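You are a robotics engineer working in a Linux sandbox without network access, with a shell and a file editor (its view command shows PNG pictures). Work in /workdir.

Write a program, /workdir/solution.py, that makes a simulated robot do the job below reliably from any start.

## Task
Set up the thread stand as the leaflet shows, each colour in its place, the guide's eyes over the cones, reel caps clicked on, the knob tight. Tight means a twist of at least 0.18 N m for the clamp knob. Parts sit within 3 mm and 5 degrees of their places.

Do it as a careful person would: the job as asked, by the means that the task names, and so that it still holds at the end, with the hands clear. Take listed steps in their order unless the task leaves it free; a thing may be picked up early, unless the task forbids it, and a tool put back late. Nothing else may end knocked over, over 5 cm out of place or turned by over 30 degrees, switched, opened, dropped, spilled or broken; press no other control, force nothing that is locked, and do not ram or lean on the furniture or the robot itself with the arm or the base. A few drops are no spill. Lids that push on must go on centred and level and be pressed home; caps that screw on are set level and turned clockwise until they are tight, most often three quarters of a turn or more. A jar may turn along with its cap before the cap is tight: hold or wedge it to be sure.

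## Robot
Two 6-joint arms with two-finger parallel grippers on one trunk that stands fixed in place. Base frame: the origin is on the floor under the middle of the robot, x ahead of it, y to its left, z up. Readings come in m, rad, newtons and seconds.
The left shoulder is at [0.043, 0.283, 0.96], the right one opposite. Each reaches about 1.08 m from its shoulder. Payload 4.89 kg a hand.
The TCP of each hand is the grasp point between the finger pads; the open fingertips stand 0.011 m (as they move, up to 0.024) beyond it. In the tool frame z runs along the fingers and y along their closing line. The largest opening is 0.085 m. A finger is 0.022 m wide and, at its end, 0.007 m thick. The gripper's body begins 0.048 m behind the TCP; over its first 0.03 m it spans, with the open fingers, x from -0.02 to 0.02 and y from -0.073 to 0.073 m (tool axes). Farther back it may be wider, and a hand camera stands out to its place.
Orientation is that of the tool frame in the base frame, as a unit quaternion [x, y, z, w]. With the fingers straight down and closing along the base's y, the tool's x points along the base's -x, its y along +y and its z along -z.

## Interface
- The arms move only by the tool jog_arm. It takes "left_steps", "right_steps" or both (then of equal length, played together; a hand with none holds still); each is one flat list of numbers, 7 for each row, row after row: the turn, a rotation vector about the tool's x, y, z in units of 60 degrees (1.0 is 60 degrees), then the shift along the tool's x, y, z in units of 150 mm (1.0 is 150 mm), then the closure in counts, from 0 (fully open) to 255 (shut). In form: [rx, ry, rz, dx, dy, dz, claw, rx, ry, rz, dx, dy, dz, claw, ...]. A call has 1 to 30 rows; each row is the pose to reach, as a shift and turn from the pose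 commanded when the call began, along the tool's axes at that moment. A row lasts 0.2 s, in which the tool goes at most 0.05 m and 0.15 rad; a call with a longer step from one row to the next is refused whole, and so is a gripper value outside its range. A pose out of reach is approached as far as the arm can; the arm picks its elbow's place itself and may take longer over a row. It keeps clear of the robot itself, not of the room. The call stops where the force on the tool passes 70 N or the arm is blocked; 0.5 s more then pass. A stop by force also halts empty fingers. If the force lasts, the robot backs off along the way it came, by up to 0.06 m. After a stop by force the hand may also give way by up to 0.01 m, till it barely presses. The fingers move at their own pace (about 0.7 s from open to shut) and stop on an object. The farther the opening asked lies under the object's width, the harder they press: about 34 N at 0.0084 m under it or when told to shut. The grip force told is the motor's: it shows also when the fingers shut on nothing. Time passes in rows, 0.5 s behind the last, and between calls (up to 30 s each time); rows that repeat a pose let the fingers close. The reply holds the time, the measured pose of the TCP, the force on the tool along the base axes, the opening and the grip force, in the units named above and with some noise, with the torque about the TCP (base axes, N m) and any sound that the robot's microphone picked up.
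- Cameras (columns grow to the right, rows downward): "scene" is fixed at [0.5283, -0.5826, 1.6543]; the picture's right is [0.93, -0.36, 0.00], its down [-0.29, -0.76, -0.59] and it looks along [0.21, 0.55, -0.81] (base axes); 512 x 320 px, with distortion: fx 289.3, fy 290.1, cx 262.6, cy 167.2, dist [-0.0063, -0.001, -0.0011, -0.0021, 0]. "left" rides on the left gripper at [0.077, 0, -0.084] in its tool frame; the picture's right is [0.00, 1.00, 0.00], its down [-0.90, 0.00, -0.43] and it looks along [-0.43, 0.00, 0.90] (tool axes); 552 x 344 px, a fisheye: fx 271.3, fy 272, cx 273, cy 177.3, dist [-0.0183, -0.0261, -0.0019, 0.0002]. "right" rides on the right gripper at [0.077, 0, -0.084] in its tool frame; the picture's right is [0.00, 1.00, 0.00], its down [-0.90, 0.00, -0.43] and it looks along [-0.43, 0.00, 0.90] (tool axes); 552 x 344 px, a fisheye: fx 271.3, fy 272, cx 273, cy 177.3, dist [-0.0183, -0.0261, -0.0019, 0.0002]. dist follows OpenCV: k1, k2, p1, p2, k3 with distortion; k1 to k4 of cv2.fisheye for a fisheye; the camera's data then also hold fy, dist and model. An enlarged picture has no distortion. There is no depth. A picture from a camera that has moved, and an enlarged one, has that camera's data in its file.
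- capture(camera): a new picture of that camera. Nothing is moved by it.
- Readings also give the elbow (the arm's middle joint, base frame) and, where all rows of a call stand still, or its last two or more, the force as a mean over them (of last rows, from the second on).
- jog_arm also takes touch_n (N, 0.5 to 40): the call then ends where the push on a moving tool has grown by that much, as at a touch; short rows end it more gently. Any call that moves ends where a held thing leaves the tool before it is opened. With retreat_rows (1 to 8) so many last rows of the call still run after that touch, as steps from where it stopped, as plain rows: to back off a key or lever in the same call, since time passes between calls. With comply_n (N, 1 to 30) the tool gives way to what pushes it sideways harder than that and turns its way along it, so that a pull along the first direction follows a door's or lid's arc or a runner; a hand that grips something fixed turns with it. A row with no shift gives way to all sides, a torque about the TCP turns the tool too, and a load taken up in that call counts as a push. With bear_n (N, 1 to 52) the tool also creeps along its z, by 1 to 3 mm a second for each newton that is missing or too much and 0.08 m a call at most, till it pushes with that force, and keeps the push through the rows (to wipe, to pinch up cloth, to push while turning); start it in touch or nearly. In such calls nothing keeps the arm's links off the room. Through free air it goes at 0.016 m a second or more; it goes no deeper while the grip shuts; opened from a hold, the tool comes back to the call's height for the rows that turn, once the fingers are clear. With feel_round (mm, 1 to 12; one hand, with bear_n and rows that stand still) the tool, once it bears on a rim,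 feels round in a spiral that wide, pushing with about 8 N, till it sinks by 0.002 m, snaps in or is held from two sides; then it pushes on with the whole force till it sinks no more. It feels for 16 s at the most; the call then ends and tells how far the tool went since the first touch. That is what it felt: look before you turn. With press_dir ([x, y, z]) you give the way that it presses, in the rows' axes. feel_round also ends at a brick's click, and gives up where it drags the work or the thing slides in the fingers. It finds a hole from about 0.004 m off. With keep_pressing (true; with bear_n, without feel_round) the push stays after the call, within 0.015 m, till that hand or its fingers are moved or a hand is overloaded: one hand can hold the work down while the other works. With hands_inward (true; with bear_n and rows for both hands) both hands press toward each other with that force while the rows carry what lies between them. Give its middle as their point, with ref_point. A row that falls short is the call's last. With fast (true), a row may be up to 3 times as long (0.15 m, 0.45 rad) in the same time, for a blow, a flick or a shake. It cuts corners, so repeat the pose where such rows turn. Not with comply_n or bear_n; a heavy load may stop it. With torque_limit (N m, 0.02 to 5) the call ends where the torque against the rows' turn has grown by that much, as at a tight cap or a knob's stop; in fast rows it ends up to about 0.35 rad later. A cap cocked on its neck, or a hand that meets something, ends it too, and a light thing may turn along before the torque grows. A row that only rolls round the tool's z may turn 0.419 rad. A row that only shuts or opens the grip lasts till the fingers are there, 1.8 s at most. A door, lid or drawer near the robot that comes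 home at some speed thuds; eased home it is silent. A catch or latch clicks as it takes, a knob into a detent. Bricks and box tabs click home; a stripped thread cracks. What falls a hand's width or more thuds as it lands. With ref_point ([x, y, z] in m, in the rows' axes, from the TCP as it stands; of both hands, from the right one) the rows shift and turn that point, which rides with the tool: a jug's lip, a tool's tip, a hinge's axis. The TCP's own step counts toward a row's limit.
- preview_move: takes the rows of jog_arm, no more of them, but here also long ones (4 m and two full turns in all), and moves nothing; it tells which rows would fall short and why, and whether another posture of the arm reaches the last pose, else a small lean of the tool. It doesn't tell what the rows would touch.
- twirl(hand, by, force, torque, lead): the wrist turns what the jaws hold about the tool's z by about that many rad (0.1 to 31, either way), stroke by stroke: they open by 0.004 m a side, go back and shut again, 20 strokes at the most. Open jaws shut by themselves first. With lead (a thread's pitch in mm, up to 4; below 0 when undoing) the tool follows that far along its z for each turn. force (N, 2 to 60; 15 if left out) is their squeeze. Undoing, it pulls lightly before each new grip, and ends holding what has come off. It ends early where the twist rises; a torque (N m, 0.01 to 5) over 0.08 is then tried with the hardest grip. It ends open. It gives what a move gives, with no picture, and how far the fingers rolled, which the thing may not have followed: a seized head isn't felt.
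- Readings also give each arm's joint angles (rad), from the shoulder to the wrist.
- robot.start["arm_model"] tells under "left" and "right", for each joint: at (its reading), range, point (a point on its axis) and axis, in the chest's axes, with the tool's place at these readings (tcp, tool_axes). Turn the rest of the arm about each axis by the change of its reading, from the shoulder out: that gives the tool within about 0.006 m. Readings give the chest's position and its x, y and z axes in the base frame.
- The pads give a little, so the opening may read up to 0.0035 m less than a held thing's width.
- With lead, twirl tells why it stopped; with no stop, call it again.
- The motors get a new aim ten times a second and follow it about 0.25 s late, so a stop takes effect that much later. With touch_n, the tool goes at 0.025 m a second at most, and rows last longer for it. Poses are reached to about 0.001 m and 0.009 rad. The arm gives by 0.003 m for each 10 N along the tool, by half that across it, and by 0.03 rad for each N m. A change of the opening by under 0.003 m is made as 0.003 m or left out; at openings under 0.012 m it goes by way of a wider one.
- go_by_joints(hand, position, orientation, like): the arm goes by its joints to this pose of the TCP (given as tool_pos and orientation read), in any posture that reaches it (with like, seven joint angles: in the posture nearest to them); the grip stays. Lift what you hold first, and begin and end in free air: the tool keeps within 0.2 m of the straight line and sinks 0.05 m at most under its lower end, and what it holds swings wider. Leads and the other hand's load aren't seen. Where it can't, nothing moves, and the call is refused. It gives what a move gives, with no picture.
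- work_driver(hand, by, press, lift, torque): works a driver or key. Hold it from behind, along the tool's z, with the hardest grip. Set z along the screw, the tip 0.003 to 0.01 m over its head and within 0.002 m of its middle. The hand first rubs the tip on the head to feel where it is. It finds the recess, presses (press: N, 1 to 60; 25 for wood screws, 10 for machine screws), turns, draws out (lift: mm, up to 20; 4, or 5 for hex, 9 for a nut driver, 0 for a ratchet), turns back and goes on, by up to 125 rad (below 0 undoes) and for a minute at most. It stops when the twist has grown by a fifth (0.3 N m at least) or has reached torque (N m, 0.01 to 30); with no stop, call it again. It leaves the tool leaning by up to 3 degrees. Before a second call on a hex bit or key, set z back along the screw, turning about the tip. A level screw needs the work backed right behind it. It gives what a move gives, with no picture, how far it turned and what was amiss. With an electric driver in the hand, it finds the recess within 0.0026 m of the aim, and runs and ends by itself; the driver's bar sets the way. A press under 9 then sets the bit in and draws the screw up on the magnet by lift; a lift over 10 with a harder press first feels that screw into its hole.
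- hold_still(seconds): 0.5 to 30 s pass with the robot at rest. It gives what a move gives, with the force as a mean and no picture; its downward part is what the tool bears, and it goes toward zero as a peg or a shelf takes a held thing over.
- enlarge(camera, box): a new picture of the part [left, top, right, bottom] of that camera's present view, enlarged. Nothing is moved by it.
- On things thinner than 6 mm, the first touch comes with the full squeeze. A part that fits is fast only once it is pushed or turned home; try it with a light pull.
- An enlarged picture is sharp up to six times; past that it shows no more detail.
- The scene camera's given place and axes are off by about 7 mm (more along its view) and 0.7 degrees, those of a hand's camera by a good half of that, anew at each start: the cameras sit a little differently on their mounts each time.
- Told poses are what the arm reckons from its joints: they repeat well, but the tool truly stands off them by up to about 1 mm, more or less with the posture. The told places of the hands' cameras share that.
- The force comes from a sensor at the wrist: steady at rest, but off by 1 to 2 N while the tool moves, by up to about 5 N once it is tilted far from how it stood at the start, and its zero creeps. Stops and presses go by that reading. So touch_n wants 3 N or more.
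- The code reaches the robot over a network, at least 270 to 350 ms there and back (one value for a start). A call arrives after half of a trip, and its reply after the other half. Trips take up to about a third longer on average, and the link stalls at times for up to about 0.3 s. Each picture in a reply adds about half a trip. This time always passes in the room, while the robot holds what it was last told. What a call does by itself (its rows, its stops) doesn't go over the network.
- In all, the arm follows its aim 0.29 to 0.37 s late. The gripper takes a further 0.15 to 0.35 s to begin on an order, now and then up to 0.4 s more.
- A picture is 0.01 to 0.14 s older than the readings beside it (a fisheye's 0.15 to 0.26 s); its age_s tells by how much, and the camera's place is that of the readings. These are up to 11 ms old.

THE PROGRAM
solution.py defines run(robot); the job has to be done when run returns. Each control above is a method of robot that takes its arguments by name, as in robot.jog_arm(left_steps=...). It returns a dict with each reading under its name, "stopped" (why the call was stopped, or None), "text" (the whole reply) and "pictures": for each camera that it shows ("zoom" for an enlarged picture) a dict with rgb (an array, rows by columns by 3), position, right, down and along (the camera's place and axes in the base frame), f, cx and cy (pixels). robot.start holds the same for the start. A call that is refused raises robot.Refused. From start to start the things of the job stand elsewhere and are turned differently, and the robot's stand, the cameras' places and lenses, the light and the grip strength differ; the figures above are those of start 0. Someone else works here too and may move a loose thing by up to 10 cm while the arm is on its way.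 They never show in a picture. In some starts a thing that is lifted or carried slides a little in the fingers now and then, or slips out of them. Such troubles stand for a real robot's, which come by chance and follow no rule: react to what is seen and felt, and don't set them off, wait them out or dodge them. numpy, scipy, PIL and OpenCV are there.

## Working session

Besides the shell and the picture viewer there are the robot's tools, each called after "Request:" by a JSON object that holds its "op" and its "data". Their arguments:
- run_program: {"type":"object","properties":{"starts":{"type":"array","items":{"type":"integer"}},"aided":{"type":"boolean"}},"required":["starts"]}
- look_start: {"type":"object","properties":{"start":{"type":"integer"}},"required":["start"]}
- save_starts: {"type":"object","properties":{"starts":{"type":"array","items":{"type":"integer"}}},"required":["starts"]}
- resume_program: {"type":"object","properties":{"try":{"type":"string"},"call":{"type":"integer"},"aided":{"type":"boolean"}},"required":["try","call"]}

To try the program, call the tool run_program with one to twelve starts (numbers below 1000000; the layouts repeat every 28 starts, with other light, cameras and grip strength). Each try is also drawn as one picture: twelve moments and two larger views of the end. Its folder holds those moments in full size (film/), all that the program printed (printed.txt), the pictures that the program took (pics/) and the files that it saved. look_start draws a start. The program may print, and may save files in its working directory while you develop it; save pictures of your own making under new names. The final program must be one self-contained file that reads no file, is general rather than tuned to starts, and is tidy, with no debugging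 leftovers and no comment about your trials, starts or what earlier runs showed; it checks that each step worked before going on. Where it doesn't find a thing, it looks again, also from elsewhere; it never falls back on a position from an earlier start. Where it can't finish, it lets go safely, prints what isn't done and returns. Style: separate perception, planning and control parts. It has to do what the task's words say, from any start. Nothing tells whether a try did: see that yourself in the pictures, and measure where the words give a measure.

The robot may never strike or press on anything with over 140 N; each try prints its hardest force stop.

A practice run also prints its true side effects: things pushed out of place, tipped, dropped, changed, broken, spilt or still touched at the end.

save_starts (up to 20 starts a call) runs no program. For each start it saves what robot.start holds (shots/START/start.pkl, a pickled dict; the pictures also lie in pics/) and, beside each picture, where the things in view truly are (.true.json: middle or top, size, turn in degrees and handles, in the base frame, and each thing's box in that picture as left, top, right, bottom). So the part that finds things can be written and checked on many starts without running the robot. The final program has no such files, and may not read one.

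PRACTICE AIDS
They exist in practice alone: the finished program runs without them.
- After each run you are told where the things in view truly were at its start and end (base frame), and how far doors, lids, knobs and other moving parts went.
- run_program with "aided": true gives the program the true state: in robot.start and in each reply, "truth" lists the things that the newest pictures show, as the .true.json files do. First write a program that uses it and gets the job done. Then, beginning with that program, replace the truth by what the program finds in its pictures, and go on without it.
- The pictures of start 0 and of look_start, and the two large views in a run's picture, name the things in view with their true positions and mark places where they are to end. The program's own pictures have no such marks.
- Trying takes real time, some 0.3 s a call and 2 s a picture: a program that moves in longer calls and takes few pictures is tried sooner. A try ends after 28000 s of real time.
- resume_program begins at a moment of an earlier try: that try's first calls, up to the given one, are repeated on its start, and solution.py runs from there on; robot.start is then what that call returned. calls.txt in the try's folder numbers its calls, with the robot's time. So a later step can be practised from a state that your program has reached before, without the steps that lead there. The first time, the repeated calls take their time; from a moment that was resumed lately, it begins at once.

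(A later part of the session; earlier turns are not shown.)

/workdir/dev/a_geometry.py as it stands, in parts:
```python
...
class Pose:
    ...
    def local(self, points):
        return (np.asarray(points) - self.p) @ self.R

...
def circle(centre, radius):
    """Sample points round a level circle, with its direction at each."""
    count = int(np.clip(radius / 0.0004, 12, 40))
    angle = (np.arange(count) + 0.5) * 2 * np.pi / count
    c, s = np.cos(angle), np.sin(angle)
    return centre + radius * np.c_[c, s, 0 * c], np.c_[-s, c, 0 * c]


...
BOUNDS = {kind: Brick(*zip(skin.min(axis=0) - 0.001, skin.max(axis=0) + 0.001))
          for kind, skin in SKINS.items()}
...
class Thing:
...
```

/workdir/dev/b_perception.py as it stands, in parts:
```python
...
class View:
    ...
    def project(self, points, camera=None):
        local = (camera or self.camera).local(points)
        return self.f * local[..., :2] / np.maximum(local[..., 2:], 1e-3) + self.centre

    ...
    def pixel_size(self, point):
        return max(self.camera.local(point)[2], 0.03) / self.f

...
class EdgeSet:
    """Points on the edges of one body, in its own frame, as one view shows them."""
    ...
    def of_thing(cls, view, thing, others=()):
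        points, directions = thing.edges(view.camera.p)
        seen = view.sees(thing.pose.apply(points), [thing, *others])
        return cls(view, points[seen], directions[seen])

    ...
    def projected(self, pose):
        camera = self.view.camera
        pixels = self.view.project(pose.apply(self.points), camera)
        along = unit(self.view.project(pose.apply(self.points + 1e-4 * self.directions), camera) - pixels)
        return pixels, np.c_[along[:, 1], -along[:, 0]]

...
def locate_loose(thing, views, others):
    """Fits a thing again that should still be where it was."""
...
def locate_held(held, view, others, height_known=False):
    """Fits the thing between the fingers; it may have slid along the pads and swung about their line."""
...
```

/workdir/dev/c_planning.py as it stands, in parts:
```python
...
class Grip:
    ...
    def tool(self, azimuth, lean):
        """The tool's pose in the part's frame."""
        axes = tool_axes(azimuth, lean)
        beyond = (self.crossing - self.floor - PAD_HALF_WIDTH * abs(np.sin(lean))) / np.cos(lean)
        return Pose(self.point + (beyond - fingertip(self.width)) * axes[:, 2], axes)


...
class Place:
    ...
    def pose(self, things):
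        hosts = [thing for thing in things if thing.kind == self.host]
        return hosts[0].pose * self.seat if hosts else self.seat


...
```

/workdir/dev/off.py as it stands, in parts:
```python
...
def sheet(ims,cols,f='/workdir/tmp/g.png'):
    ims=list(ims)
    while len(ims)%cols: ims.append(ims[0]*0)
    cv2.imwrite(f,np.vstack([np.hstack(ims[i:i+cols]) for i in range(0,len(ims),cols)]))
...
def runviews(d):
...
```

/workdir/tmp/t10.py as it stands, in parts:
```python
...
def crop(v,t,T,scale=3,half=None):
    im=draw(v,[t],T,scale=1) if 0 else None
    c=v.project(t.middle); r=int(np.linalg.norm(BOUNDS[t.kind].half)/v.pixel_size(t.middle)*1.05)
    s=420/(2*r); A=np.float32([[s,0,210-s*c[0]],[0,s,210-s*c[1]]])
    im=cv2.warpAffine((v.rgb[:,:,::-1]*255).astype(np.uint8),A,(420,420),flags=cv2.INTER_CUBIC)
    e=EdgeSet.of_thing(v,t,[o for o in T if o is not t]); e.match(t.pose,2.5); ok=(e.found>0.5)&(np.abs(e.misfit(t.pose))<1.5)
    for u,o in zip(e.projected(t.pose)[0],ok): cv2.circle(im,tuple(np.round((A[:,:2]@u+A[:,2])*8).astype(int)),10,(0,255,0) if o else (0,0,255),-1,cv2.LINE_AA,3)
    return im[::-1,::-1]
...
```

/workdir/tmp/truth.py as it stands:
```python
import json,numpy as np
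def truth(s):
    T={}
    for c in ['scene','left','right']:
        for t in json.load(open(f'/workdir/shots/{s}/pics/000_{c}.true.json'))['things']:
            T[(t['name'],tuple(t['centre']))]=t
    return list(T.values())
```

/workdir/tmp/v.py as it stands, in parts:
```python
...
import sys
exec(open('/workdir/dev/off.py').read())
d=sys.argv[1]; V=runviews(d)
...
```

View /workdir/tmp/g.png

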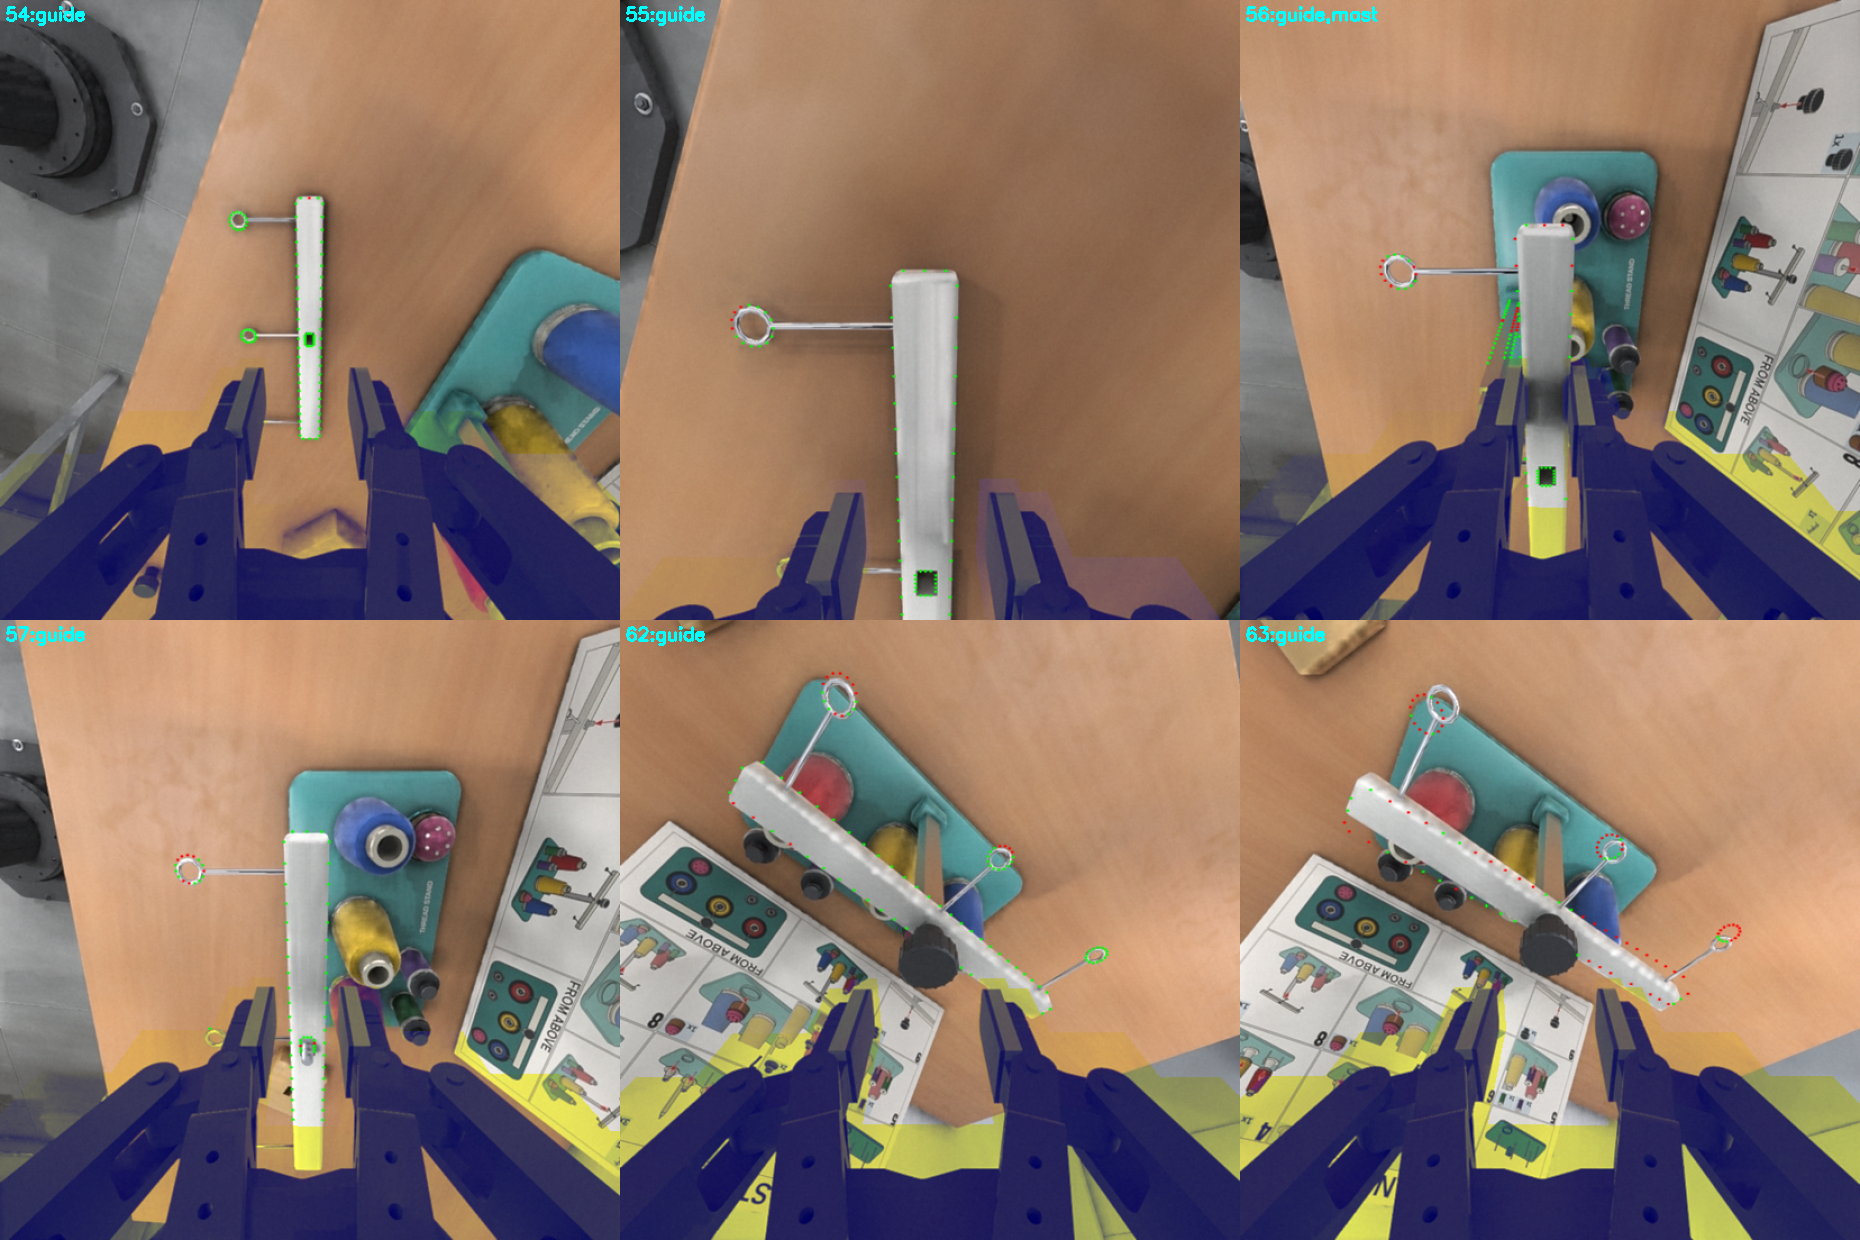

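```bash
cd /workdir && cat runs/015_start32/printed.txt runs/015_start37/printed.txt | cut -c1-170; grep -n -B5 -A3 "left the tool" runs/015_start32/log.txt | grep -v "^.*-    " | cut -c1-260
```

```text
calibrated 0.92 [ 0.8612 -0.0006  0.7393] -86.5 [-1.5 -3.8  3.  -0.6  1.5  2.9] [ -2.6  -6.7   2.4 -12.5  -3.7  -0.1]
mast r25 tries 0 h 0.4>0.4 | sup 0.93 [-0.2 -0.  -0.1] tilt 0.1 yaw -0.1
holder l0 tries 0 h 0.4>0.4 | sup 0.93 [0.3 0.  0.1] tilt 0.4 yaw -0.0
holder r-10 tries 0 h -0.1>-0.1 | sup 0.93 [ 0.1 -0.5 -0.6] tilt 0.6 yaw 0.0
holder l20 tries 0 h -0.4>-0.4 | sup 0.94 [-0.1  0.  -0.4] tilt 0.5 yaw -0.0
red cone l5 tries 0 h 0.0>0.0 | sup 0.97 [-0.4  0.5  0.8] tilt 0.4 yaw -0.0
yellow cone: something has been moved
   looked round: base 0.93 missing []
yellow cone: the left arm was stopped: stopped in row 4 (left hand): the held thing left the tool; the commanded pose is now the measured one
   looked round: base 0.91 missing []
yellow cone l30 tries 0 h 0.1>0.1 | sup 0.97 [-0.3  0.2  0.6] tilt 0.3 yaw -0.0
blue cone l25 tries 0 h 0.3>0.3 | sup 0.98 [ 0.2 -0.5  1. ] tilt 0.5 yaw -0.0
green reel r15 tries 0 h 4.5>0.1 | sup 0.93 [-0.4  0.3  0.6] tilt 0.3 yaw -0.0
purple reel r10 tries 5 h 0.6>0.6 | sup 0.89 [-0.1  0.5  0.2] tilt 0.4 yaw 0.0
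cap l5 tries 0 h 10.5>1.5 | sup 0.97 [-0.6  0.4  1.7] tilt 1.1 yaw 0.0
cap r0 tries 0 h 9.4>1.0 | sup 0.80 [-0.3  0.   1.1] tilt 1.1 yaw 0.0
cushion r15 tries 4 h 2.1>2.1 | sup 0.96 [0.9 0.2 1.7] tilt 0.4 yaw 0.0
guide: the left arm was stopped: stopped in row 6 (left hand): the held thing left the tool; the commanded pose is now the measured one
   looked round: base 0.93 missing []
guide l40 tries 1 h 15.2>14.8 | sup 0.86 [-0.8 -0.9  1.6] tilt 1.7 yaw -0.1
knob r25 tries 0 h 7.9>7.9 | sup 0.84 [0.4 0.  6.7] tilt 1.0 yaw 0.0
tight after 6.07 turns, last 14 deg, height 0.7, guide yaw -1.1
The thread stand is set up.
calibrated 0.93 [ 0.8178 -0.0228  0.7398] 91.5 [ 1.8 -6.3 -1.6 -1.6  7.4  1.4] [ 1.7 -2.4 -8.2 -0.6 -1.4  6.6]
mast r0 tries 0 h -0.1>-0.1 | sup 0.86 [-0.2 -0.1  4.6] tilt 0.1 yaw 0.1
mast: the mast does not sit in its place
   looked round: base 0.89 missing []
mast l0 tries 0 h 1.6>1.6 | sup 0.87 [-0.  -0.  -1.6] tilt 0.3 yaw 0.2
holder r0 tries 5 h 2.2>2.2 | sup 0.92 [-0.  -0.  -0.1] tilt 0.5 yaw -0.0
holder r15 tries 7 h 50.9>2.9 | sup 0.86 [0.6 0.3 0. ] tilt 0.2 yaw -0.0
holder: the holder is not where it was
   looked round: base 0.88 missing []
holder l15 tries 0 h 0.0>0.0 | sup 0.87 [0.1 0.2 0.6] tilt 0.7 yaw 0.0
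red cone l15 tries 0 h 0.4>0.4 | sup 0.98 [0.4 0.6 0.6] tilt 0.6 yaw -0.0
yellow cone l5 tries 0 h -0.8>-0.8 | sup 0.88 [-0.6  0.3  1.9] tilt 0.3 yaw -0.0
blue cone l30 tries 0 h 0.2>0.2 | sup 0.98 [0.2 0.4 1.1] tilt 0.6 yaw -0.0
green reel r0 tries 0 h 0.5>0.5 | sup 0.84 [ 0.1 -0.3  0.2] tilt 0.2 yaw -0.0
staged purple reel l30 tries 0 h 1.8>1.8
purple reel r5 tries 5 h 1.0>1.0 | sup 0.91 [-0.6 -0.3 -0. ] tilt 0.1 yaw -0.0
cap r0 tries 0 h 1.6>0.3 | sup 0.89 [-0.2 -0.3  0.8] tilt 1.0 yaw 0.0
cap r5 tries 0 h 10.3>1.7 | sup 0.91 [0.1 0.  0.8] tilt 1.1 yaw 0.0
staged cushion r0 tries 0 h 0.8>0.8
cushion l5 tries 9 h 1.9>1.9 | sup 0.98 [-0.4  0.2 -0.7] tilt 1.1 yaw 0.0
guide l0 tries 0 h 2.4>2.4 | sup 0.96 [ 0.4 -0.5  2.7] tilt 0.4 yaw 0.2
knob r10 tries 0 h 5.8>5.8 | sup 0.85 [-0.4 -0.4  5.7] tilt 0.4 yaw 0.0
tight after 6.08 turns, last 6 deg, height -0.0, guide yaw -1.0
The thread stand is set up.
202-refit yellow cone sup 0.96 n 124 shift [ 0.5 -0.3 -0.6] turn [0. 0. 0.]
203-strangers 879.9999999999999
204-  jog left 2 {}  t 263.1 p [1.0432 0.3219 0.8739] off [ 0.0154 -0.2638  0.3318] F [-1.7 -1.  -0.9] M [ 0.12 -0.26  0.09] open 0.0398 []
205-  jog left 2 {'touch_n': 4.5}  t 264.6 p [1.0432 0.3219 0.8643] off [ 0.0154 -0.2638 -0.1111] F [-1.  -0.8 -0.4] M [ 0.08 -0.16  0.09] open 0.0398 []
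206-  jog left 1 {}  t 266.4 p [1.0432 0.3219 0.8641] off [ 0.0154 -0.2638 -0.3111] F [-1.  -1.  -0.6] M [ 0.08 -0.18  0.1 ] open 0.0242 []
207:  jog left 4 {} stopped in row 4 (left hand): the held thing left the tool; the commanded pose is now the measured one t 268.4 p [1.0433 0.3222 0.8848] off [0.1154 0.0362 0.3889] F [-0.4 -0.6 -1.2] M [ 0.07 -0.14  0.02] open 0.0000 []
208:SETBACK the left arm was stopped: stopped in row 4 (left hand): the held thing left the tool; the commanded pose is now the measured one
209-  jog left 5 {}  t 270.4 p [1.0431 0.3223 0.9247] off [-0.2  0.1 -0.1] F [-0.7 -0.5 -1.4] M [ 0.06 -0.2   0.02] open 0.0000 []
210-  jog left 19 {}  t 275.4 p [0.6547 0.1395 1.1869] off [-0.3342 -0.5    -0.2231] F [-0.1 -0.5 -0.5] M [ 0.08 -0.02  0.01] open 0.0850 []
211-  view 30 t 275.4
--
452-refit guide sup 0.98 n 92 shift [-0.6  0.9  0.4] turn [0. 0. 0.]
453-  jog left 2 {}  t 610.1 p [ 0.7093 -0.034   0.7872] off [ 0.5681  0.4671 -0.0013] F [-0.3 -0.6  2.4] M [ 0.3  -0.06  0.03] open 0.0335 []
454-  jog left 4 {'touch_n': 4.5}  t 612.0 p [ 0.7093 -0.0339  0.7676] off [0.5681 0.5671 0.2843] F [-0.8 -0.5  2. ] M [ 0.25 -0.1   0.08] open 0.0335 []
455-  jog left 1 {}  t 613.7 p [ 0.7092 -0.0338  0.7675] off [0.4681 0.6671 0.1843] F [-1.  -0.4  1.9] M [ 0.22 -0.12  0.1 ] open 0.0179 []
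456-  jog left 4 {}  t 615.5 p [ 0.7089 -0.0345  0.7875] off [ 0.1681 -0.0329  0.1843] F [-0.8 -0.2  0.9] M [ 0.16 -0.1   0.05] open 0.0179 []
457:  jog left 13 {} stopped in row 6 (left hand): the held thing left the tool; the commanded pose is now the measured one t 617.7 p [ 0.7279 -0.0279  0.9138] off [-152.9095  -58.3148  -87.0893] F [ 0.  -0.4  1.7] M [ 0.17 -0.01 -0.01] open 0.0000 ['heard: th
458:SETBACK the left arm was stopped: stopped in row 6 (left hand): the held thing left the tool; the commanded pose is now the measured one
459-  jog left 5 {}  t 619.7 p [ 0.7278 -0.0277  0.9539] off [-0.1  0.2  0.1] F [-0.1 -0.4  1. ] M [ 0.14 -0.01 -0.01] open 0.0000 []
460-  jog left 19 {}  t 624.5 p [0.6546 0.1399 1.1871] off [-0.4342 -0.1    -0.0231] F [-0.4 -0.1 -0.8] M [ 0.03 -0.09 -0.03] open 0.0850 []
461-  view 64 t 624.5
```

```bash
cd /workdir && for r in 29 32 37; do echo == $r; grep "^==\|^enter\|^held\|^press" runs/015_start$r/log.txt | sed 's/cost.*//' | awk '/^==/{if(n>1||p)print buf; buf=$0;n=0;p=0;next}{buf=buf"\n   "$0; if($1=="enter")n++; if($1=="press")p=1}END{if(n>1||p)print buf}' | cut -c1-130; done
```

```text
== 29
== green reel right 
   held green reel sup 0.77 n 99 shift [-1.2 -0.5  0.7] turn [-0.1  0.   0. ] in tool [ 0.9 -0.3 -1. ]
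   enter 0 [0. 0. 0.] height 29.2
   press 20.8
== purple reel left 
   held purple reel sup 0.84 n 97 shift [-2.  -0.4  1.1] turn [ 0.1 -0.1 -0. ] in tool [ 1.6 -0.2 -1.8]
   enter 0 [0. 0. 0.] height 67.8
   held purple reel sup 0.75 n 100 shift [-0.  -0.1  0.6] turn [-0.   0.2  0. ] in tool [-0.2 -0.1 -0.6]
   enter 1 [0. 0. 0.] height 64.8
   enter 2 [1.6 0.  0. ] height 66.8
   enter 3 [0.8 1.4 0. ] height 66.8
   enter 4 [-0.8  1.4  0. ] height 65.4
   enter 5 [-1.6  0.   0. ] height 19.5
== 32
== green reel right 
   held green reel sup 0.77 n 97 shift [-1.7  0.2  0.2] turn [0.1 0.1 0. ] in tool [ 1.5 -0.3 -0.6]
   enter 0 [0. 0. 0.] height 4.5
   press 0.1
== purple reel right 
   held purple reel sup 0.78 n 94 shift [-1.8 -0.4  0.2] turn [-0.   0.2  0. ] in tool [ 1.8 -0.3 -0.5]
   enter 0 [0. 0. 0.] height 63.3
   held purple reel sup 0.82 n 93 shift [-0.5 -0.2  0.3] turn [ 0.1 -0.3  0. ] in tool [ 0.5 -0.1 -0.4]
   enter 1 [0. 0. 0.] height 65.5
   enter 2 [1.6 0.  0. ] height 66.5
   enter 3 [0.8 1.4 0. ] height 66.6
   enter 4 [-0.8  1.4  0. ] height 65.0
   enter 5 [-1.6  0.   0. ] height 0.6
== cushion right 
   held cushion sup 0.85 n 46 shift [-1.  -0.3  0.6] turn [ 0.  -0.3  0. ] in tool [ 0.8 -0.2 -0.8]
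   enter 0 [0. 0. 0.] height 6.3
   held cushion sup 1.00 n 46 shift [-0.6 -0.2  0.2] turn [ 0.  -0.2 -0. ] in tool [ 0.5 -0.1 -0.4]
   enter 1 [0. 0. 0.] height 7.8
   enter 2 [1.6 0.  0. ] height 8.9
   enter 3 [0.8 1.4 0. ] height 8.0
   enter 4 [-0.8  1.4  0. ] height 2.1
== guide left 
   held guide sup 0.93 n 78 shift [-0.4 -0.4 -0.4] turn [ 0.1 -0.1 -0. ] in tool [-0.  -0.4  0.5]
   enter 0 [0. 0. 0.] height 26.7
   held guide sup 0.89 n 80 shift [0.3 0.3 0.7] turn [-0.  -0.6 -0. ] in tool [-0.3  0.3 -0.8]
   enter 1 [0. 0. 0.] height 15.2
   press 14.8
   press 14.6
   press 14.8
== 37
== holder right 
   held holder sup 1.00 n 51 shift [-1.2  0.3  0.4] turn [0.1 0.4 0. ] in tool [ 1.3  0.1 -0.4]
   enter 0 [0. 0. 0.] height 67.7
   held holder sup 0.98 n 52 shift [ 0.1 -0.1  0.2] turn [-0.1 -0.1  0. ] in tool [-0.1 -0.1 -0.2]
   enter 1 [0. 0. 0.] height 70.3
   enter 2 [1.6 0.  0. ] height 69.7
   enter 3 [0.8 1.4 0. ] height 69.9
   enter 4 [-0.8  1.4  0. ] height 69.0
   enter 5 [-1.6  0.   0. ] height 2.2
== holder right 
   held holder sup 0.90 n 57 shift [ 3.2 -2.8  2.9] turn [ 0.4  0.1 -0. ] in tool [ 3.3 -0.5 -3.9]
   enter 0 [0. 0. 0.] height 71.2
   held holder sup 0.88 n 55 shift [ 1.5 -2.8  0.7] turn [-2.5 -1.7 -0.1] in tool [ 2.8  0.8 -1.4]
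   enter 1 [0. 0. 0.] height 72.6
   enter 2 [1.6 0.  0. ] height 71.2
   enter 3 [0.8 1.4 0. ] height 72.5
   enter 4 [-0.8  1.4  0. ] height 72.6
   enter 5 [-1.6  0.   0. ] height 72.6
   enter 6 [-0.8 -1.4  0. ] height 70.1
   enter 7 [ 0.8 -1.4  0. ] height 50.9
   press 2.9
== purple reel right 
   held purple reel sup 0.84 n 98 shift [-0.7 -0.2  0.2] turn [-0.2  0.1 -0. ] in tool [ 0.7 -0.1 -0.3]
   enter 0 [0. 0. 0.] height 63.8
   held purple reel sup 0.87 n 98 shift [-0.5  0.1  0.2] turn [-0.1  0.1 -0. ] in tool [ 0.5  0.1 -0.2]
   enter 1 [0. 0. 0.] height 64.9
   enter 2 [1.6 0.  0. ] height 66.1
   enter 3 [0.8 1.4 0. ] height 65.5
   enter 4 [-0.8  1.4  0. ] height 65.1
   enter 5 [-1.6  0.   0. ] height 1.0
== cushion left 
   held cushion sup 0.96 n 45 shift [3.9 2.8 2. ] turn [ 0.3 -0.3  0. ] in tool [ 4.6 -0.4 -2.4]
   enter 0 [0. 0. 0.] height 9.2
   held cushion sup 0.96 n 46 shift [0.3 0.3 0.6] turn [0.1 0.  0. ] in tool [ 0.3 -0.1 -0.6]
   enter 1 [0. 0. 0.] height 7.6
   enter 2 [1.6 0.  0. ] height 6.9
   enter 3 [0.8 1.4 0. ] height 6.9
   enter 4 [-0.8  1.4  0. ] height 8.0
   enter 5 [-1.6  0.   0. ] height 9.4
   enter 6 [-0.8 -1.4  0. ] height 9.0
   enter 7 [ 0.8 -1.4  0. ] height 9.0
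   enter 8 [3.2 0.  0. ] height 7.6
   enter 9 [2.8 1.6 0. ] height 1.9
```

```bash
cd /workdir && for r in 29 32 37; do echo == $r; grep -B1 "^held.*\(reel\|cushion\)" runs/015_start$r/log.txt | grep -v "^--" | paste - - | cut -c1-140; done; cat > tmp/crop.py <<'E'
# usage: crop.py rundir:idx[:kind] ...   crops round the held thing (or kind), with the prior (blue) and the fit (green/red)
import sys,os
exec(open('/workdir/dev/off.py').read())
C={}; ims=[]
for a in sys.argv[1:]:
    d,i,*k=a.split(':'); d=glob.glob('/workdir/runs/'+d.replace('_','_start'))[0]
    if d not in C: C[d]=runviews(d)
    v=C[d][int(i)]
    if k:
        prior=min((t for t in v.things if t.kind.endswith(k[0])),key=lambda t:np.linalg.norm(t.pose.p-v.tool.p)); fit=locate_loose(prior,[v],v.things)
    else:
        prior=Thing(v.held.kind,v.tool*v.held.pose); fit=locate_held(v.held,v,v.things)
    print(a,prior.kind,'%.2f'%fit.support,(1000*(v.tool.local(fit.pose.p)-v.tool.local(prior.pose.p))).round(1))
    c=v.project(prior.middle); h=int(np.linalg.norm(BOUNDS[prior.kind].half)/v.pixel_size(prior.middle)*1.15); S=600/(2*h)
    M=np.array([[S,0,-S*(c[0]-h)],[0,S,-S*(c[1]-h)]])
    im=cv2.warpAffine((v.rgb[:,:,::-1]**0.8*255).astype(np.uint8),M,(600,600),flags=cv2.INTER_CUBIC)
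    for t,col in ((prior,(255,200,0)),(Thing(prior.kind,fit.pose),(0,255,0))):
        e=EdgeSet.of_thing(v,t,[o for o in v.things if o is not prior])
        for u in e.projected(t.pose)[0]:
            cv2.circle(im,tuple(np.round((M@np.r_[u,1])*8).astype(int)),12,col,-1,cv2.LINE_AA,3)
    cv2.putText(im,a,(5,20),0,0.6,(255,255,0),2); ims.append(im)
sheet(ims,min(3,len(ims)))
E
```

```text
== 29
  view 32 t 290.0	held green reel sup 0.77 n 99 shift [-1.2 -0.5  0.7] turn [-0.1  0.   0. ] in tool [ 0.9 -0.3 -1. ]
  view 36 t 327.7	held purple reel sup 0.90 n 99 shift [-0.4 -0.7  0.4] turn [-0.1 -0.  -0. ] in tool [ 0.6 -0.5 -0.4]
  view 39 t 366.8	held purple reel sup 0.84 n 97 shift [-2.  -0.4  1.1] turn [ 0.1 -0.1 -0. ] in tool [ 1.6 -0.2 -1.8]
  view 40 t 373.0	held purple reel sup 0.75 n 100 shift [-0.  -0.1  0.6] turn [-0.   0.2  0. ] in tool [-0.2 -0.1 -0.6]
  view 52 t 501.4	held cushion sup 0.91 n 32 shift [-0.5 -0.4  0.6] turn [-0.  -0.1 -0. ] in tool [ 0.6 -0.2 -0.7]
== 32
  view 42 t 382.8	held green reel sup 0.77 n 97 shift [-1.7  0.2  0.2] turn [0.1 0.1 0. ] in tool [ 1.5 -0.3 -0.6]
  view 46 t 420.0	held purple reel sup 0.78 n 94 shift [-1.8 -0.4  0.2] turn [-0.   0.2  0. ] in tool [ 1.8 -0.3 -0.5]
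  view 47 t 427.3	held purple reel sup 0.82 n 93 shift [-0.5 -0.2  0.3] turn [ 0.1 -0.3  0. ] in tool [ 0.5 -0.1 -0.4]
  view 59 t 562.7	held cushion sup 0.85 n 46 shift [-1.  -0.3  0.6] turn [ 0.  -0.3  0. ] in tool [ 0.8 -0.2 -0.8]
  view 60 t 569.8	held cushion sup 1.00 n 46 shift [-0.6 -0.2  0.2] turn [ 0.  -0.2 -0. ] in tool [ 0.5 -0.1 -0.4]
== 37
  view 47 t 444.2	held green reel sup 0.84 n 99 shift [-0.6  0.3  0.2] turn [-0.1  0.1 -0. ] in tool [ 0.7  0.  -0.2]
  view 51 t 496.1	held purple reel sup 0.77 n 100 shift [-1.2  1.2  1.2] turn [-0.3 -1.9  0. ] in tool [ 0.8  0.7 -1.9]
  view 54 t 532.9	held purple reel sup 0.84 n 98 shift [-0.7 -0.2  0.2] turn [-0.2  0.1 -0. ] in tool [ 0.7 -0.1 -0.3]
  view 55 t 539.7	held purple reel sup 0.87 n 98 shift [-0.5  0.1  0.2] turn [-0.1  0.1 -0. ] in tool [ 0.5  0.1 -0.2]
  view 67 t 665.3	held cushion sup 0.98 n 44 shift [-0.6 -0.7  0.7] turn [-0.1  0.3 -0. ] in tool [ 0.9 -0.3 -0.7]
  view 70 t 703.3	held cushion sup 0.96 n 45 shift [3.9 2.8 2. ] turn [ 0.3 -0.3  0. ] in tool [ 4.6 -0.4 -2.4]
  view 71 t 709.7	held cushion sup 0.96 n 46 shift [0.3 0.3 0.6] turn [0.1 0.  0. ] in tool [ 0.3 -0.1 -0.6]
```

```bash
cd /workdir && python tmp/crop.py 015_29:39 015_32:46 015_32:45:"purple reel" 015_32:59 015_37:70 015_37:69:cushion
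```

```text
015_29:39 purple reel 0.84 [ 1.6 -0.2 -1.8]
015_32:46 purple reel 0.78 [ 1.8 -0.3 -0.5]
015_32:45:purple reel purple reel 0.96 [ 0.   0.3 -0.1]
015_32:59 cushion 0.85 [ 0.8 -0.2 -0.8]
015_37:70 cushion 0.96 [ 4.6 -0.4 -2.4]
015_37:69:cushion cushion 0.89 [ 0.4 -0.1 -1.3]
```

View /workdir/tmp/g.png

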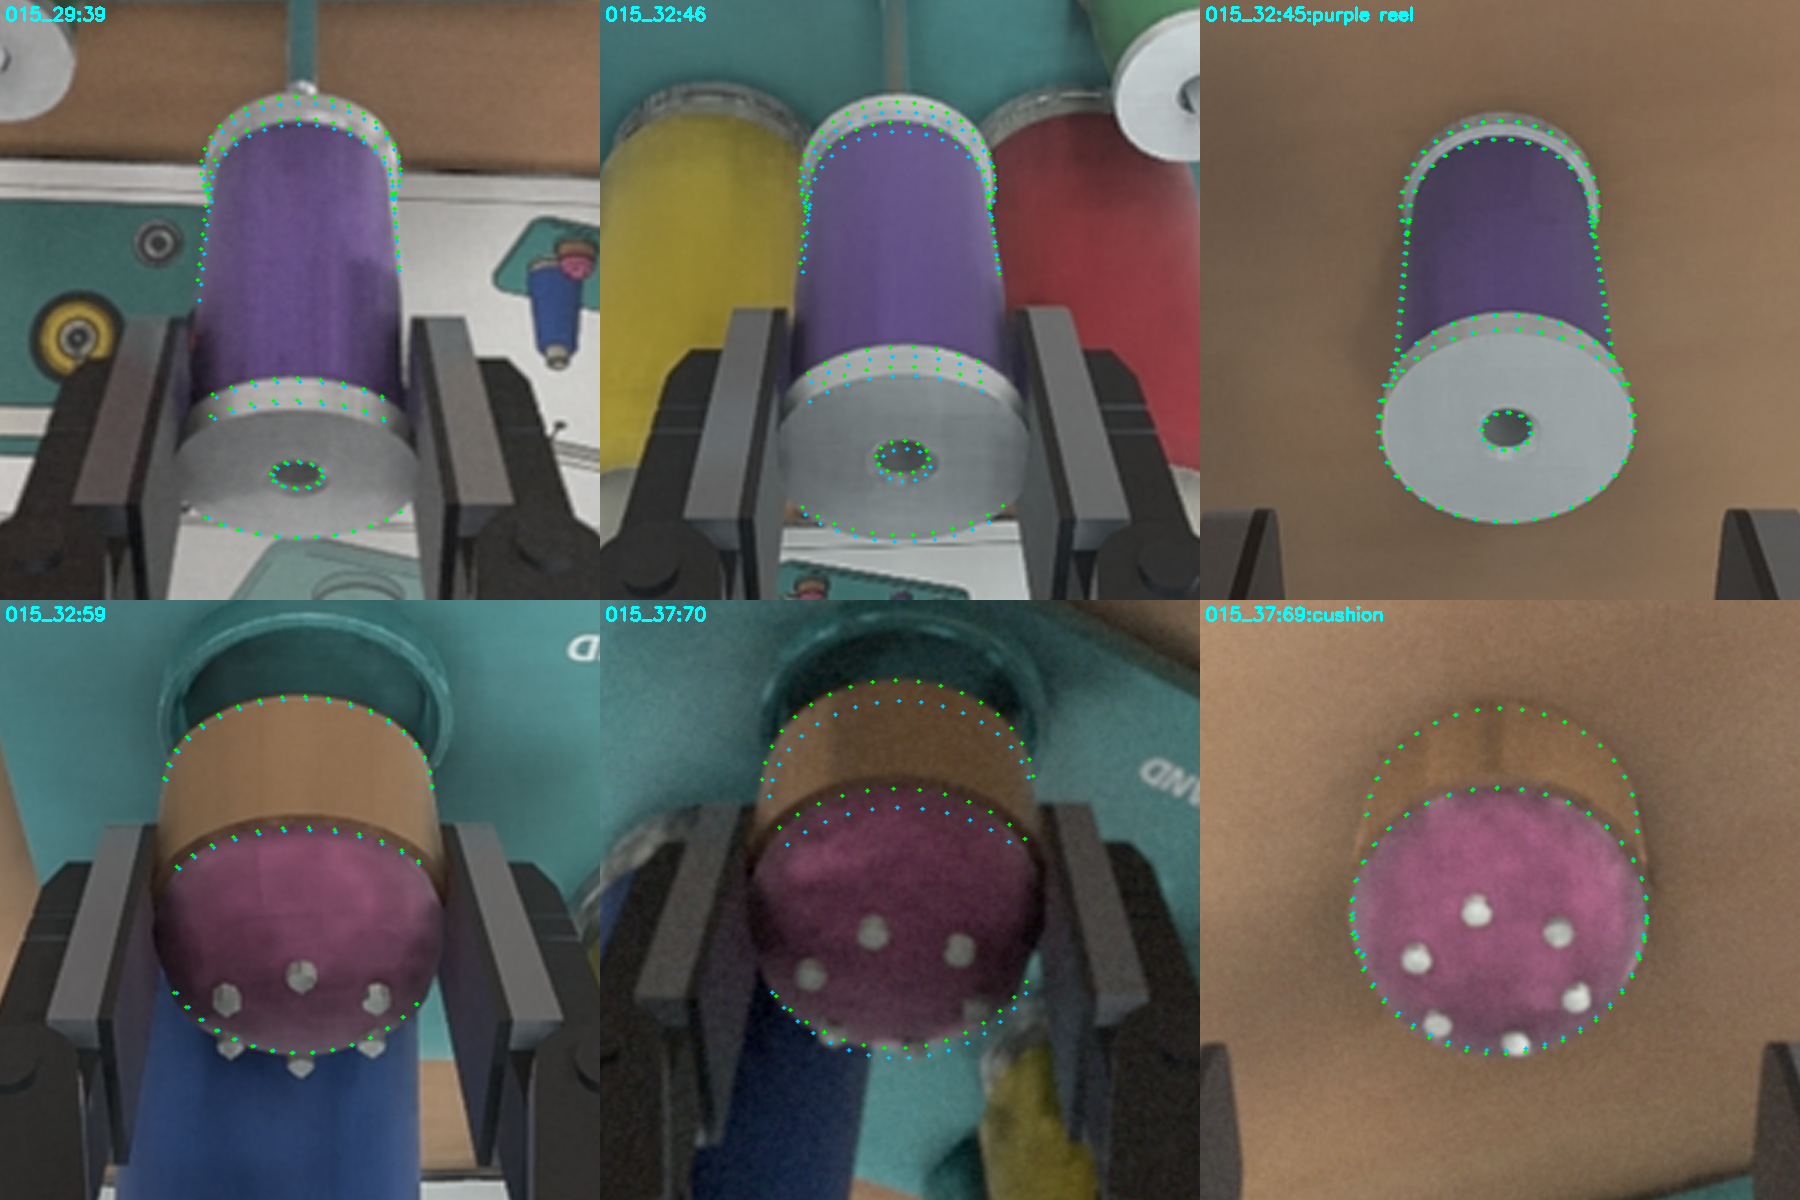

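```bash
cd /workdir && cat dev/bundle.py; cat tmp/b2.py; python - <<'E'
import sys; sys.path.insert(0,'/workdir/tmp')
from truth import truth
for t in truth(0): print(t['name'],t['size'])
E
```

```text
"""joint adjustment of shape parameters, mounts and poses over recorded runs (development only)"""
exec(open('/workdir/dev/off.py').read())
import scipy.sparse as sp, scipy.sparse.linalg as spl, os
class Lines(Brick):
    def __init__(s,L): s.L=L
    def edges(s,eye):
        for a,b in s.L:
            for m in(1,-1): yield line(np.array(a)*[1,m,1],np.array(b)*[1,m,1],0.0007)
PAR={
'fingers':(dict(g1=.0425,g2=.0425,t3=.0095,a1=-.011,t2=.0105,a3=.0095),lambda p:[Lines([((p['a1'],p['g1'],-.022),(p['a1'],p['g1'],.003)),((-.005,p['g2'],p['t2']),(.006,p['g2'],p['t2'])),((p['a3'],.0435,p['t3']),(p['a3'],.0485,p['t3']))])]),
'base':(dict(hx=.14,hy=.078,top=.014,corner=.021,ease=.002,sy=.058,st=.040,shx=.0166,shy=.0106,cy=.007,cx=.09,ct=.083,cr=.003,ry=-.053,r0=-.1,r1=-.045,rt=.079,rr=.0025),
  lambda p:[Slab(p['hx'],p['hy'],p['top'],p['corner'],p['ease']),Brick(both(.014),p['sy']+np.array(both(.011)),(.014,p['st']),hole=(p['shx'],p['shy'])),Round(.025,(.014,.021),at=RING)]+[Round(p['cr'],(.014,p['ct']),'t',(x*p['cx'],p['cy'])) for x in(-1,0,1)]+[Round(p['rr'],(.014,p['rt']),'t',(x,p['ry'])) for x in(p['r0'],p['r1'])]),
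'holder':(dict(rf=.028,zf=.0034,rn=.011,top=.0487,bore=.0038),lambda p:[Round(p['rf'],(0,p['zf']),'t'),Round((.0179,.0115),(.0034,.036)),Round(p['rn'],(.036,p['top']),'wt',bore=p['bore'])]),
'cone':(dict(r0=.0287,z0=.0106,r1=.0212,z2=.095,rn=.012,top=.111),lambda p:[Round(.025,(0,.0106)),Round((p['r0'],p['r1']),(p['z0'],.092),'fw'),Round((.0212,.018),(.092,.095)),Round(p['rn'],(p['z2'],p['top']),'fwt')]),
'reel':(dict(rf=.0151,zf0=0.002,r=.0139,z0=.004,rt=.0152,z1=.0515,top=.0542,bore=.003),lambda p:[Round(p['rf'],(p['zf0'],.0035),'f'),Round(p['r'],(p['z0'],.0515),'fw'),Round(p['rt'],(p['z1'],p['top']),'ft',bore=p['bore'])]),
'cap':(dict(rf=.014,zf=.0008,rn=.0073,top=.0146),lambda p:[Round(p['rf'],(0,p['zf']),'t'),Round(p['rn'],(.0008,p['top']),'t')]),
'cushion':(dict(r=.02,zb=0.0,rb=.019,zr=.0235,rd=.0188,zd=.0235,zt=.0355),lambda p:[Round(p['r'],(p['zb'],.02),'f'),Round(p['rb'],(.02,p['zr']),'t'),Dome(p['rd'],(p['zd'],p['zt']))]),
'knob':(dict(rs=.0085,z0=0.,r=.0142,z1=.014,top=.0245),lambda p:[Round(p['rs'],(p['z0'],.014),'fw'),Round(p['r'],(p['z1'],p['top']),'fwt')]),
'block':(dict(hx=.04,hy=.035,top=.032,corner=.004,ease=.004),lambda p:[Slab(p['hx'],p['hy'],p['top'],p['corner'],p['ease'])]),
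'guide':(dict(hx=.105,hy=.009,top=.014,ease=.0015,h0=.0116,h1=.0076,ht=.014,ey=-.05,er=.006,ez=.0075),lambda p:[Slab(p['hx'],p['hy'],p['top'],.0015,p['ease']),Brick(both(.007),both(.005),(.013,p['ht']),hole=(p['h0'],p['h1']))]+[Brick(x+np.array(both(.001)),(-.044,-.009),(.006,.008)) for x,_ in CONE_PINS]+[Round(p['er'],(.0065,p['ez']),'t',(x,p['ey'])) for x,_ in CONE_PINS]),
'mast':(dict(hx=.008,hy=.005,z0=0.,sh=.18,tx=.0055,ty=.0035,tt=.1925,r=.003),lambda p:[Brick(both(p['hx']),both(p['hy']),(p['z0'],p['sh']),'fwt'),Brick(both(p['tx']),both(p['ty']),(.18,p['tt']),'wt'),Round(p['r'],(.1925,.204),'w')]),
}
if os.path.exists('/workdir/tmp/par.pkl'):
    for k,v in pickle.load(open('/workdir/tmp/par.pkl','rb')).items(): PAR[k][0].update({a:b for a,b in v.items() if a in PAR[k][0]})
START={k:dict(v[0]) for k,v in PAR.items()}
fam=lambda k:k.split()[-1]
def install():
    for k in list(SHAPES):
        if fam(k) in PAR and k!='fingers': SHAPES[k]=PAR[fam(k)][1](PAR[fam(k)][0])
def pts(solids,eye):
    p,d=zip(*(e for s in solids for e in s.edges(eye))); return np.vstack(p),np.vstack(d)
class Var:
    def __init__(s,sigma,x=None): s.sigma=np.array(sigma,float); s.x=np.zeros(len(s.sigma)) if x is None else x; s.i=None
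class Obs:
    """one thing in one view. pose(): world pose from vars"""
    def __init__(s,view,kind,pose,vars_,others=lambda:[]): s.view,s.kind,s.pose,s.vars,s.others=view,kind,pose,vars_,others
    def prepare(s,reach):
        v=s.view; P=s.pose(); s.eye=P.local(v.camera.p); f=fam(s.kind)
        p,d=pts(PAR[f][1](PAR[f][0]),s.eye)
        if f=='fingers':
            u=v.project(P.apply(p)); s.seen=((u>8)&(u<v.size-9)).all(1)
        else: s.seen=v.sees(P.apply(p),[Thing(s.kind,P)]+s.others())
        s.e=EdgeSet.__new__(EdgeSet); s.e.view,s.e.points,s.e.directions=v,p[s.seen],d[s.seen]
        if s.seen.sum()<6: return False
        s.e.match(P,reach); return True
def solve(obs,reaches,free_shapes,shape_sigma=0.001,verbose=True):
    for reach in reaches:
        install(); use=[o for o in obs if o.prepare(reach)]
        V=[]; n=0
        for o in use:
            for v in o.vars: v.i=None
        for o in use:
            for v in o.vars:
                if v.i is None: v.i=n; n+=len(v.x); V.append(v)
        S={}
        for f in free_shapes:
            for a in PAR[f][0]: S[f,a]=n; n+=1
        rows=[];R=[];W=[]; built={}
        for (f,a) in S:
            q=dict(PAR[f][0]); q[a]+=1e-6; built[f,a]=PAR[f][1](q)
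        for o in use:
            P=o.pose(); r=o.e.misfit(P); cols=[];J=[]
            for v in o.vars:
                for j in np.flatnonzero(v.sigma):
                    v.x[j]+=1e-6; J.append((o.e.misfit(o.pose())-r)/1e-6); v.x[j]-=1e-6; cols.append(v.i+j)
            keep=o.e.points
            for (f,a),c in S.items():
                if f==fam(o.kind):
                    p=pts(built[f,a],o.eye)[0]
                    if len(p)==len(o.seen):
                        o.e.points=p[o.seen]; d=(o.e.misfit(P)-r)/1e-6
                        if np.abs(d).max()<1e5: J.append(d); cols.append(c)
            o.e.points=keep; J=np.array(J).T
            rows.append(sp.csr_matrix((J.ravel(),(np.repeat(np.arange(len(r)),len(cols)),np.tile(cols,len(r)))),shape=(len(r),n))); R.append(r); W.append(o.e.found)
        J=sp.vstack(rows).tocsr(); r=np.concatenate(R); w=np.concatenate(W); pri=np.zeros(n); x0=np.zeros(n)
        for v in V: pri[v.i:v.i+len(v.x)]=1/np.maximum(v.sigma,1e-9)**2; x0[v.i:v.i+len(v.x)]=v.x
        for (f,a),c in S.items(): pri[c]=shape_sigma**-2; x0[c]=PAR[f][0][a]-START[f][a]
        dx=np.zeros(n)
        for _ in range(5):
            rr=r+J@dx; ww=w/(1+(rr/(0.5*reach))**2)**2; N=(J.T@sp.diags(ww)@J+sp.diags(pri)).tocsc()
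            dx-=spl.spsolve(N,J.T@(ww*rr)+pri*(x0+dx))
        for v in V: v.x+=dx[v.i:v.i+len(v.x)]
        for (f,a),c in S.items(): PAR[f][0][a]+=dx[c]
        rr=r+J@dx
        if verbose: print('reach',reach,'obs',len(use),'median|r| %.3f'%np.median(np.abs(rr[w>.5])),flush=True)
    lu=spl.splu(N)
    for f in free_shapes:
        print(f,' '.join('%s=%.2f(%.2f)'%(a,1000*b,1000*np.sqrt(lu.solve(np.eye(n)[S[f,a]])[S[f,a]])) for a,b in PAR[f][0].items()))
    install(); return use
def save(): pickle.dump({k:v[0] for k,v in PAR.items()},open('/workdir/tmp/par.pkl','wb'))
def world_obs(v,thing,var,things):
    """thing standing in the world; the view's told pose has its own small error"""
    p0=thing.pose
    return Obs(v,thing.kind,lambda:p0.nudged(var.x,Pose(p0.p)).nudged(v.err.x,Pose(v.tool.p)),[var,v.err,v.mvar],lambda:[t for t in things if t is not thing])
exec(open('/workdir/dev/bundle.py').read())
MM=pickle.load(open('tmp/mounts.pkl','rb'))
obs=[];runs=[]
for d in ['runs/010_start1','runs/010_start3','runs/011_start4','runs/011_start9','runs/012_start0','runs/012_start2']:
    s=int(d.split('start')[1]); T=true_things(s); M=MM[d]
    if '012' in d: va=runviews(d); vs=va[:12]
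    else:
        _,vs=calviews(d); va=vs
        for i,v in enumerate(vs): v.hand='right' if i in(1,3) else 'left'
    MV={h:Var([.005]*3+[.007]*3,M[h]) for h in HANDS}
    TV={t:Var([.0015,.0015,.0002,0,0,.01 if t.kind in('base','guide','mast') else .2 if t.kind=='block' else 0]) for t in T}
    for v in va: v.mount=M[v.hand]; v.mvar=MV[v.hand]; v.err=Var([.0004]*3+[.0007]*3)
    for t in T:
        if t.kind=='block': t.pose=settle('block',t.pose,vs[:4],[x for x in T if x is not t],0.004).pose; t.pose.p[2]=.74
    for v in vs:
        obs.append(Obs(v,'fingers',lambda v=v:v.tool,[v.mvar]))
        for t in T: obs.append(world_obs(v,t,TV[t],T))
    if d.endswith('012_start0'):
        mounted={}
        for i,v in enumerate(va[12:]):
            print(i+12,v.hand,v.held and v.held.kind,len(v.things),'%.3f'%v.opening)
            world=list(v.things)+([Thing(v.held.kind,v.tool*v.held.pose)] if v.held else [])
            bv=Var([.003,.003,.0002,0,0,.01])
            for t in v.things:
                if np.linalg.norm(t.pose.p-v.tool.p)>0.22: continue
                tr=[x for x in T if x.kind==t.kind and np.linalg.norm(x.pose.p-t.pose.p)<0.006 and x.kind!='base']
                if tr: obs.append(Obs(v,t.kind,lambda p0=tr[0].pose,var=TV[tr[0]],v=v:p0.nudged(var.x,Pose(p0.p)).nudged(v.err.x,Pose(v.tool.p)),[TV[tr[0]],v.err,v.mvar],lambda t=t,w=world:[x for x in w if x is not t]))
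                else:
                    z={'base':0,'cone':.018,'cap':.069,'guide':.194}.get(fam(t.kind),.014); t.pose.p[2]=.74+z
                    obs.append(world_obs(v,t,Var([.002,.002,.0002,0,0,.02 if t.kind in('base','guide','mast') else 0]),world))
solve(obs,(8,4),[]); use=solve(obs,(4,3,2,2),['holder','cone','reel','cap','cushion','knob','block','guide','mast'])
save()
import collections
c=collections.defaultdict(list)
for o in use: c[fam(o.kind)].append((o.e.found*(np.abs(o.e.misfit(o.pose()))<1.5)).mean())
print({k:(len(v),round(np.mean(v),2)) for k,v in c.items()})
thread stand base [0.28, 0.156, 0.084]
cone holder [0.056, 0.056, 0.05]
cone holder [0.056, 0.056, 0.05]
cone holder [0.056, 0.056, 0.05]
red overlock cone [0.058, 0.058, 0.112]
yellow overlock cone [0.058, 0.058, 0.112]
blue overlock cone [0.058, 0.058, 0.112]
green cotton reel [0.03, 0.03, 0.055]
purple cotton reel [0.03, 0.03, 0.055]
pin cushion [0.04, 0.04, 0.037]
guide mast [0.016, 0.01, 0.205]
thread guide [0.21, 0.065, 0.014]
reel cap [0.028, 0.028, 0.016]
reel cap [0.028, 0.028, 0.016]
clamp knob [0.028, 0.028, 0.025]
```

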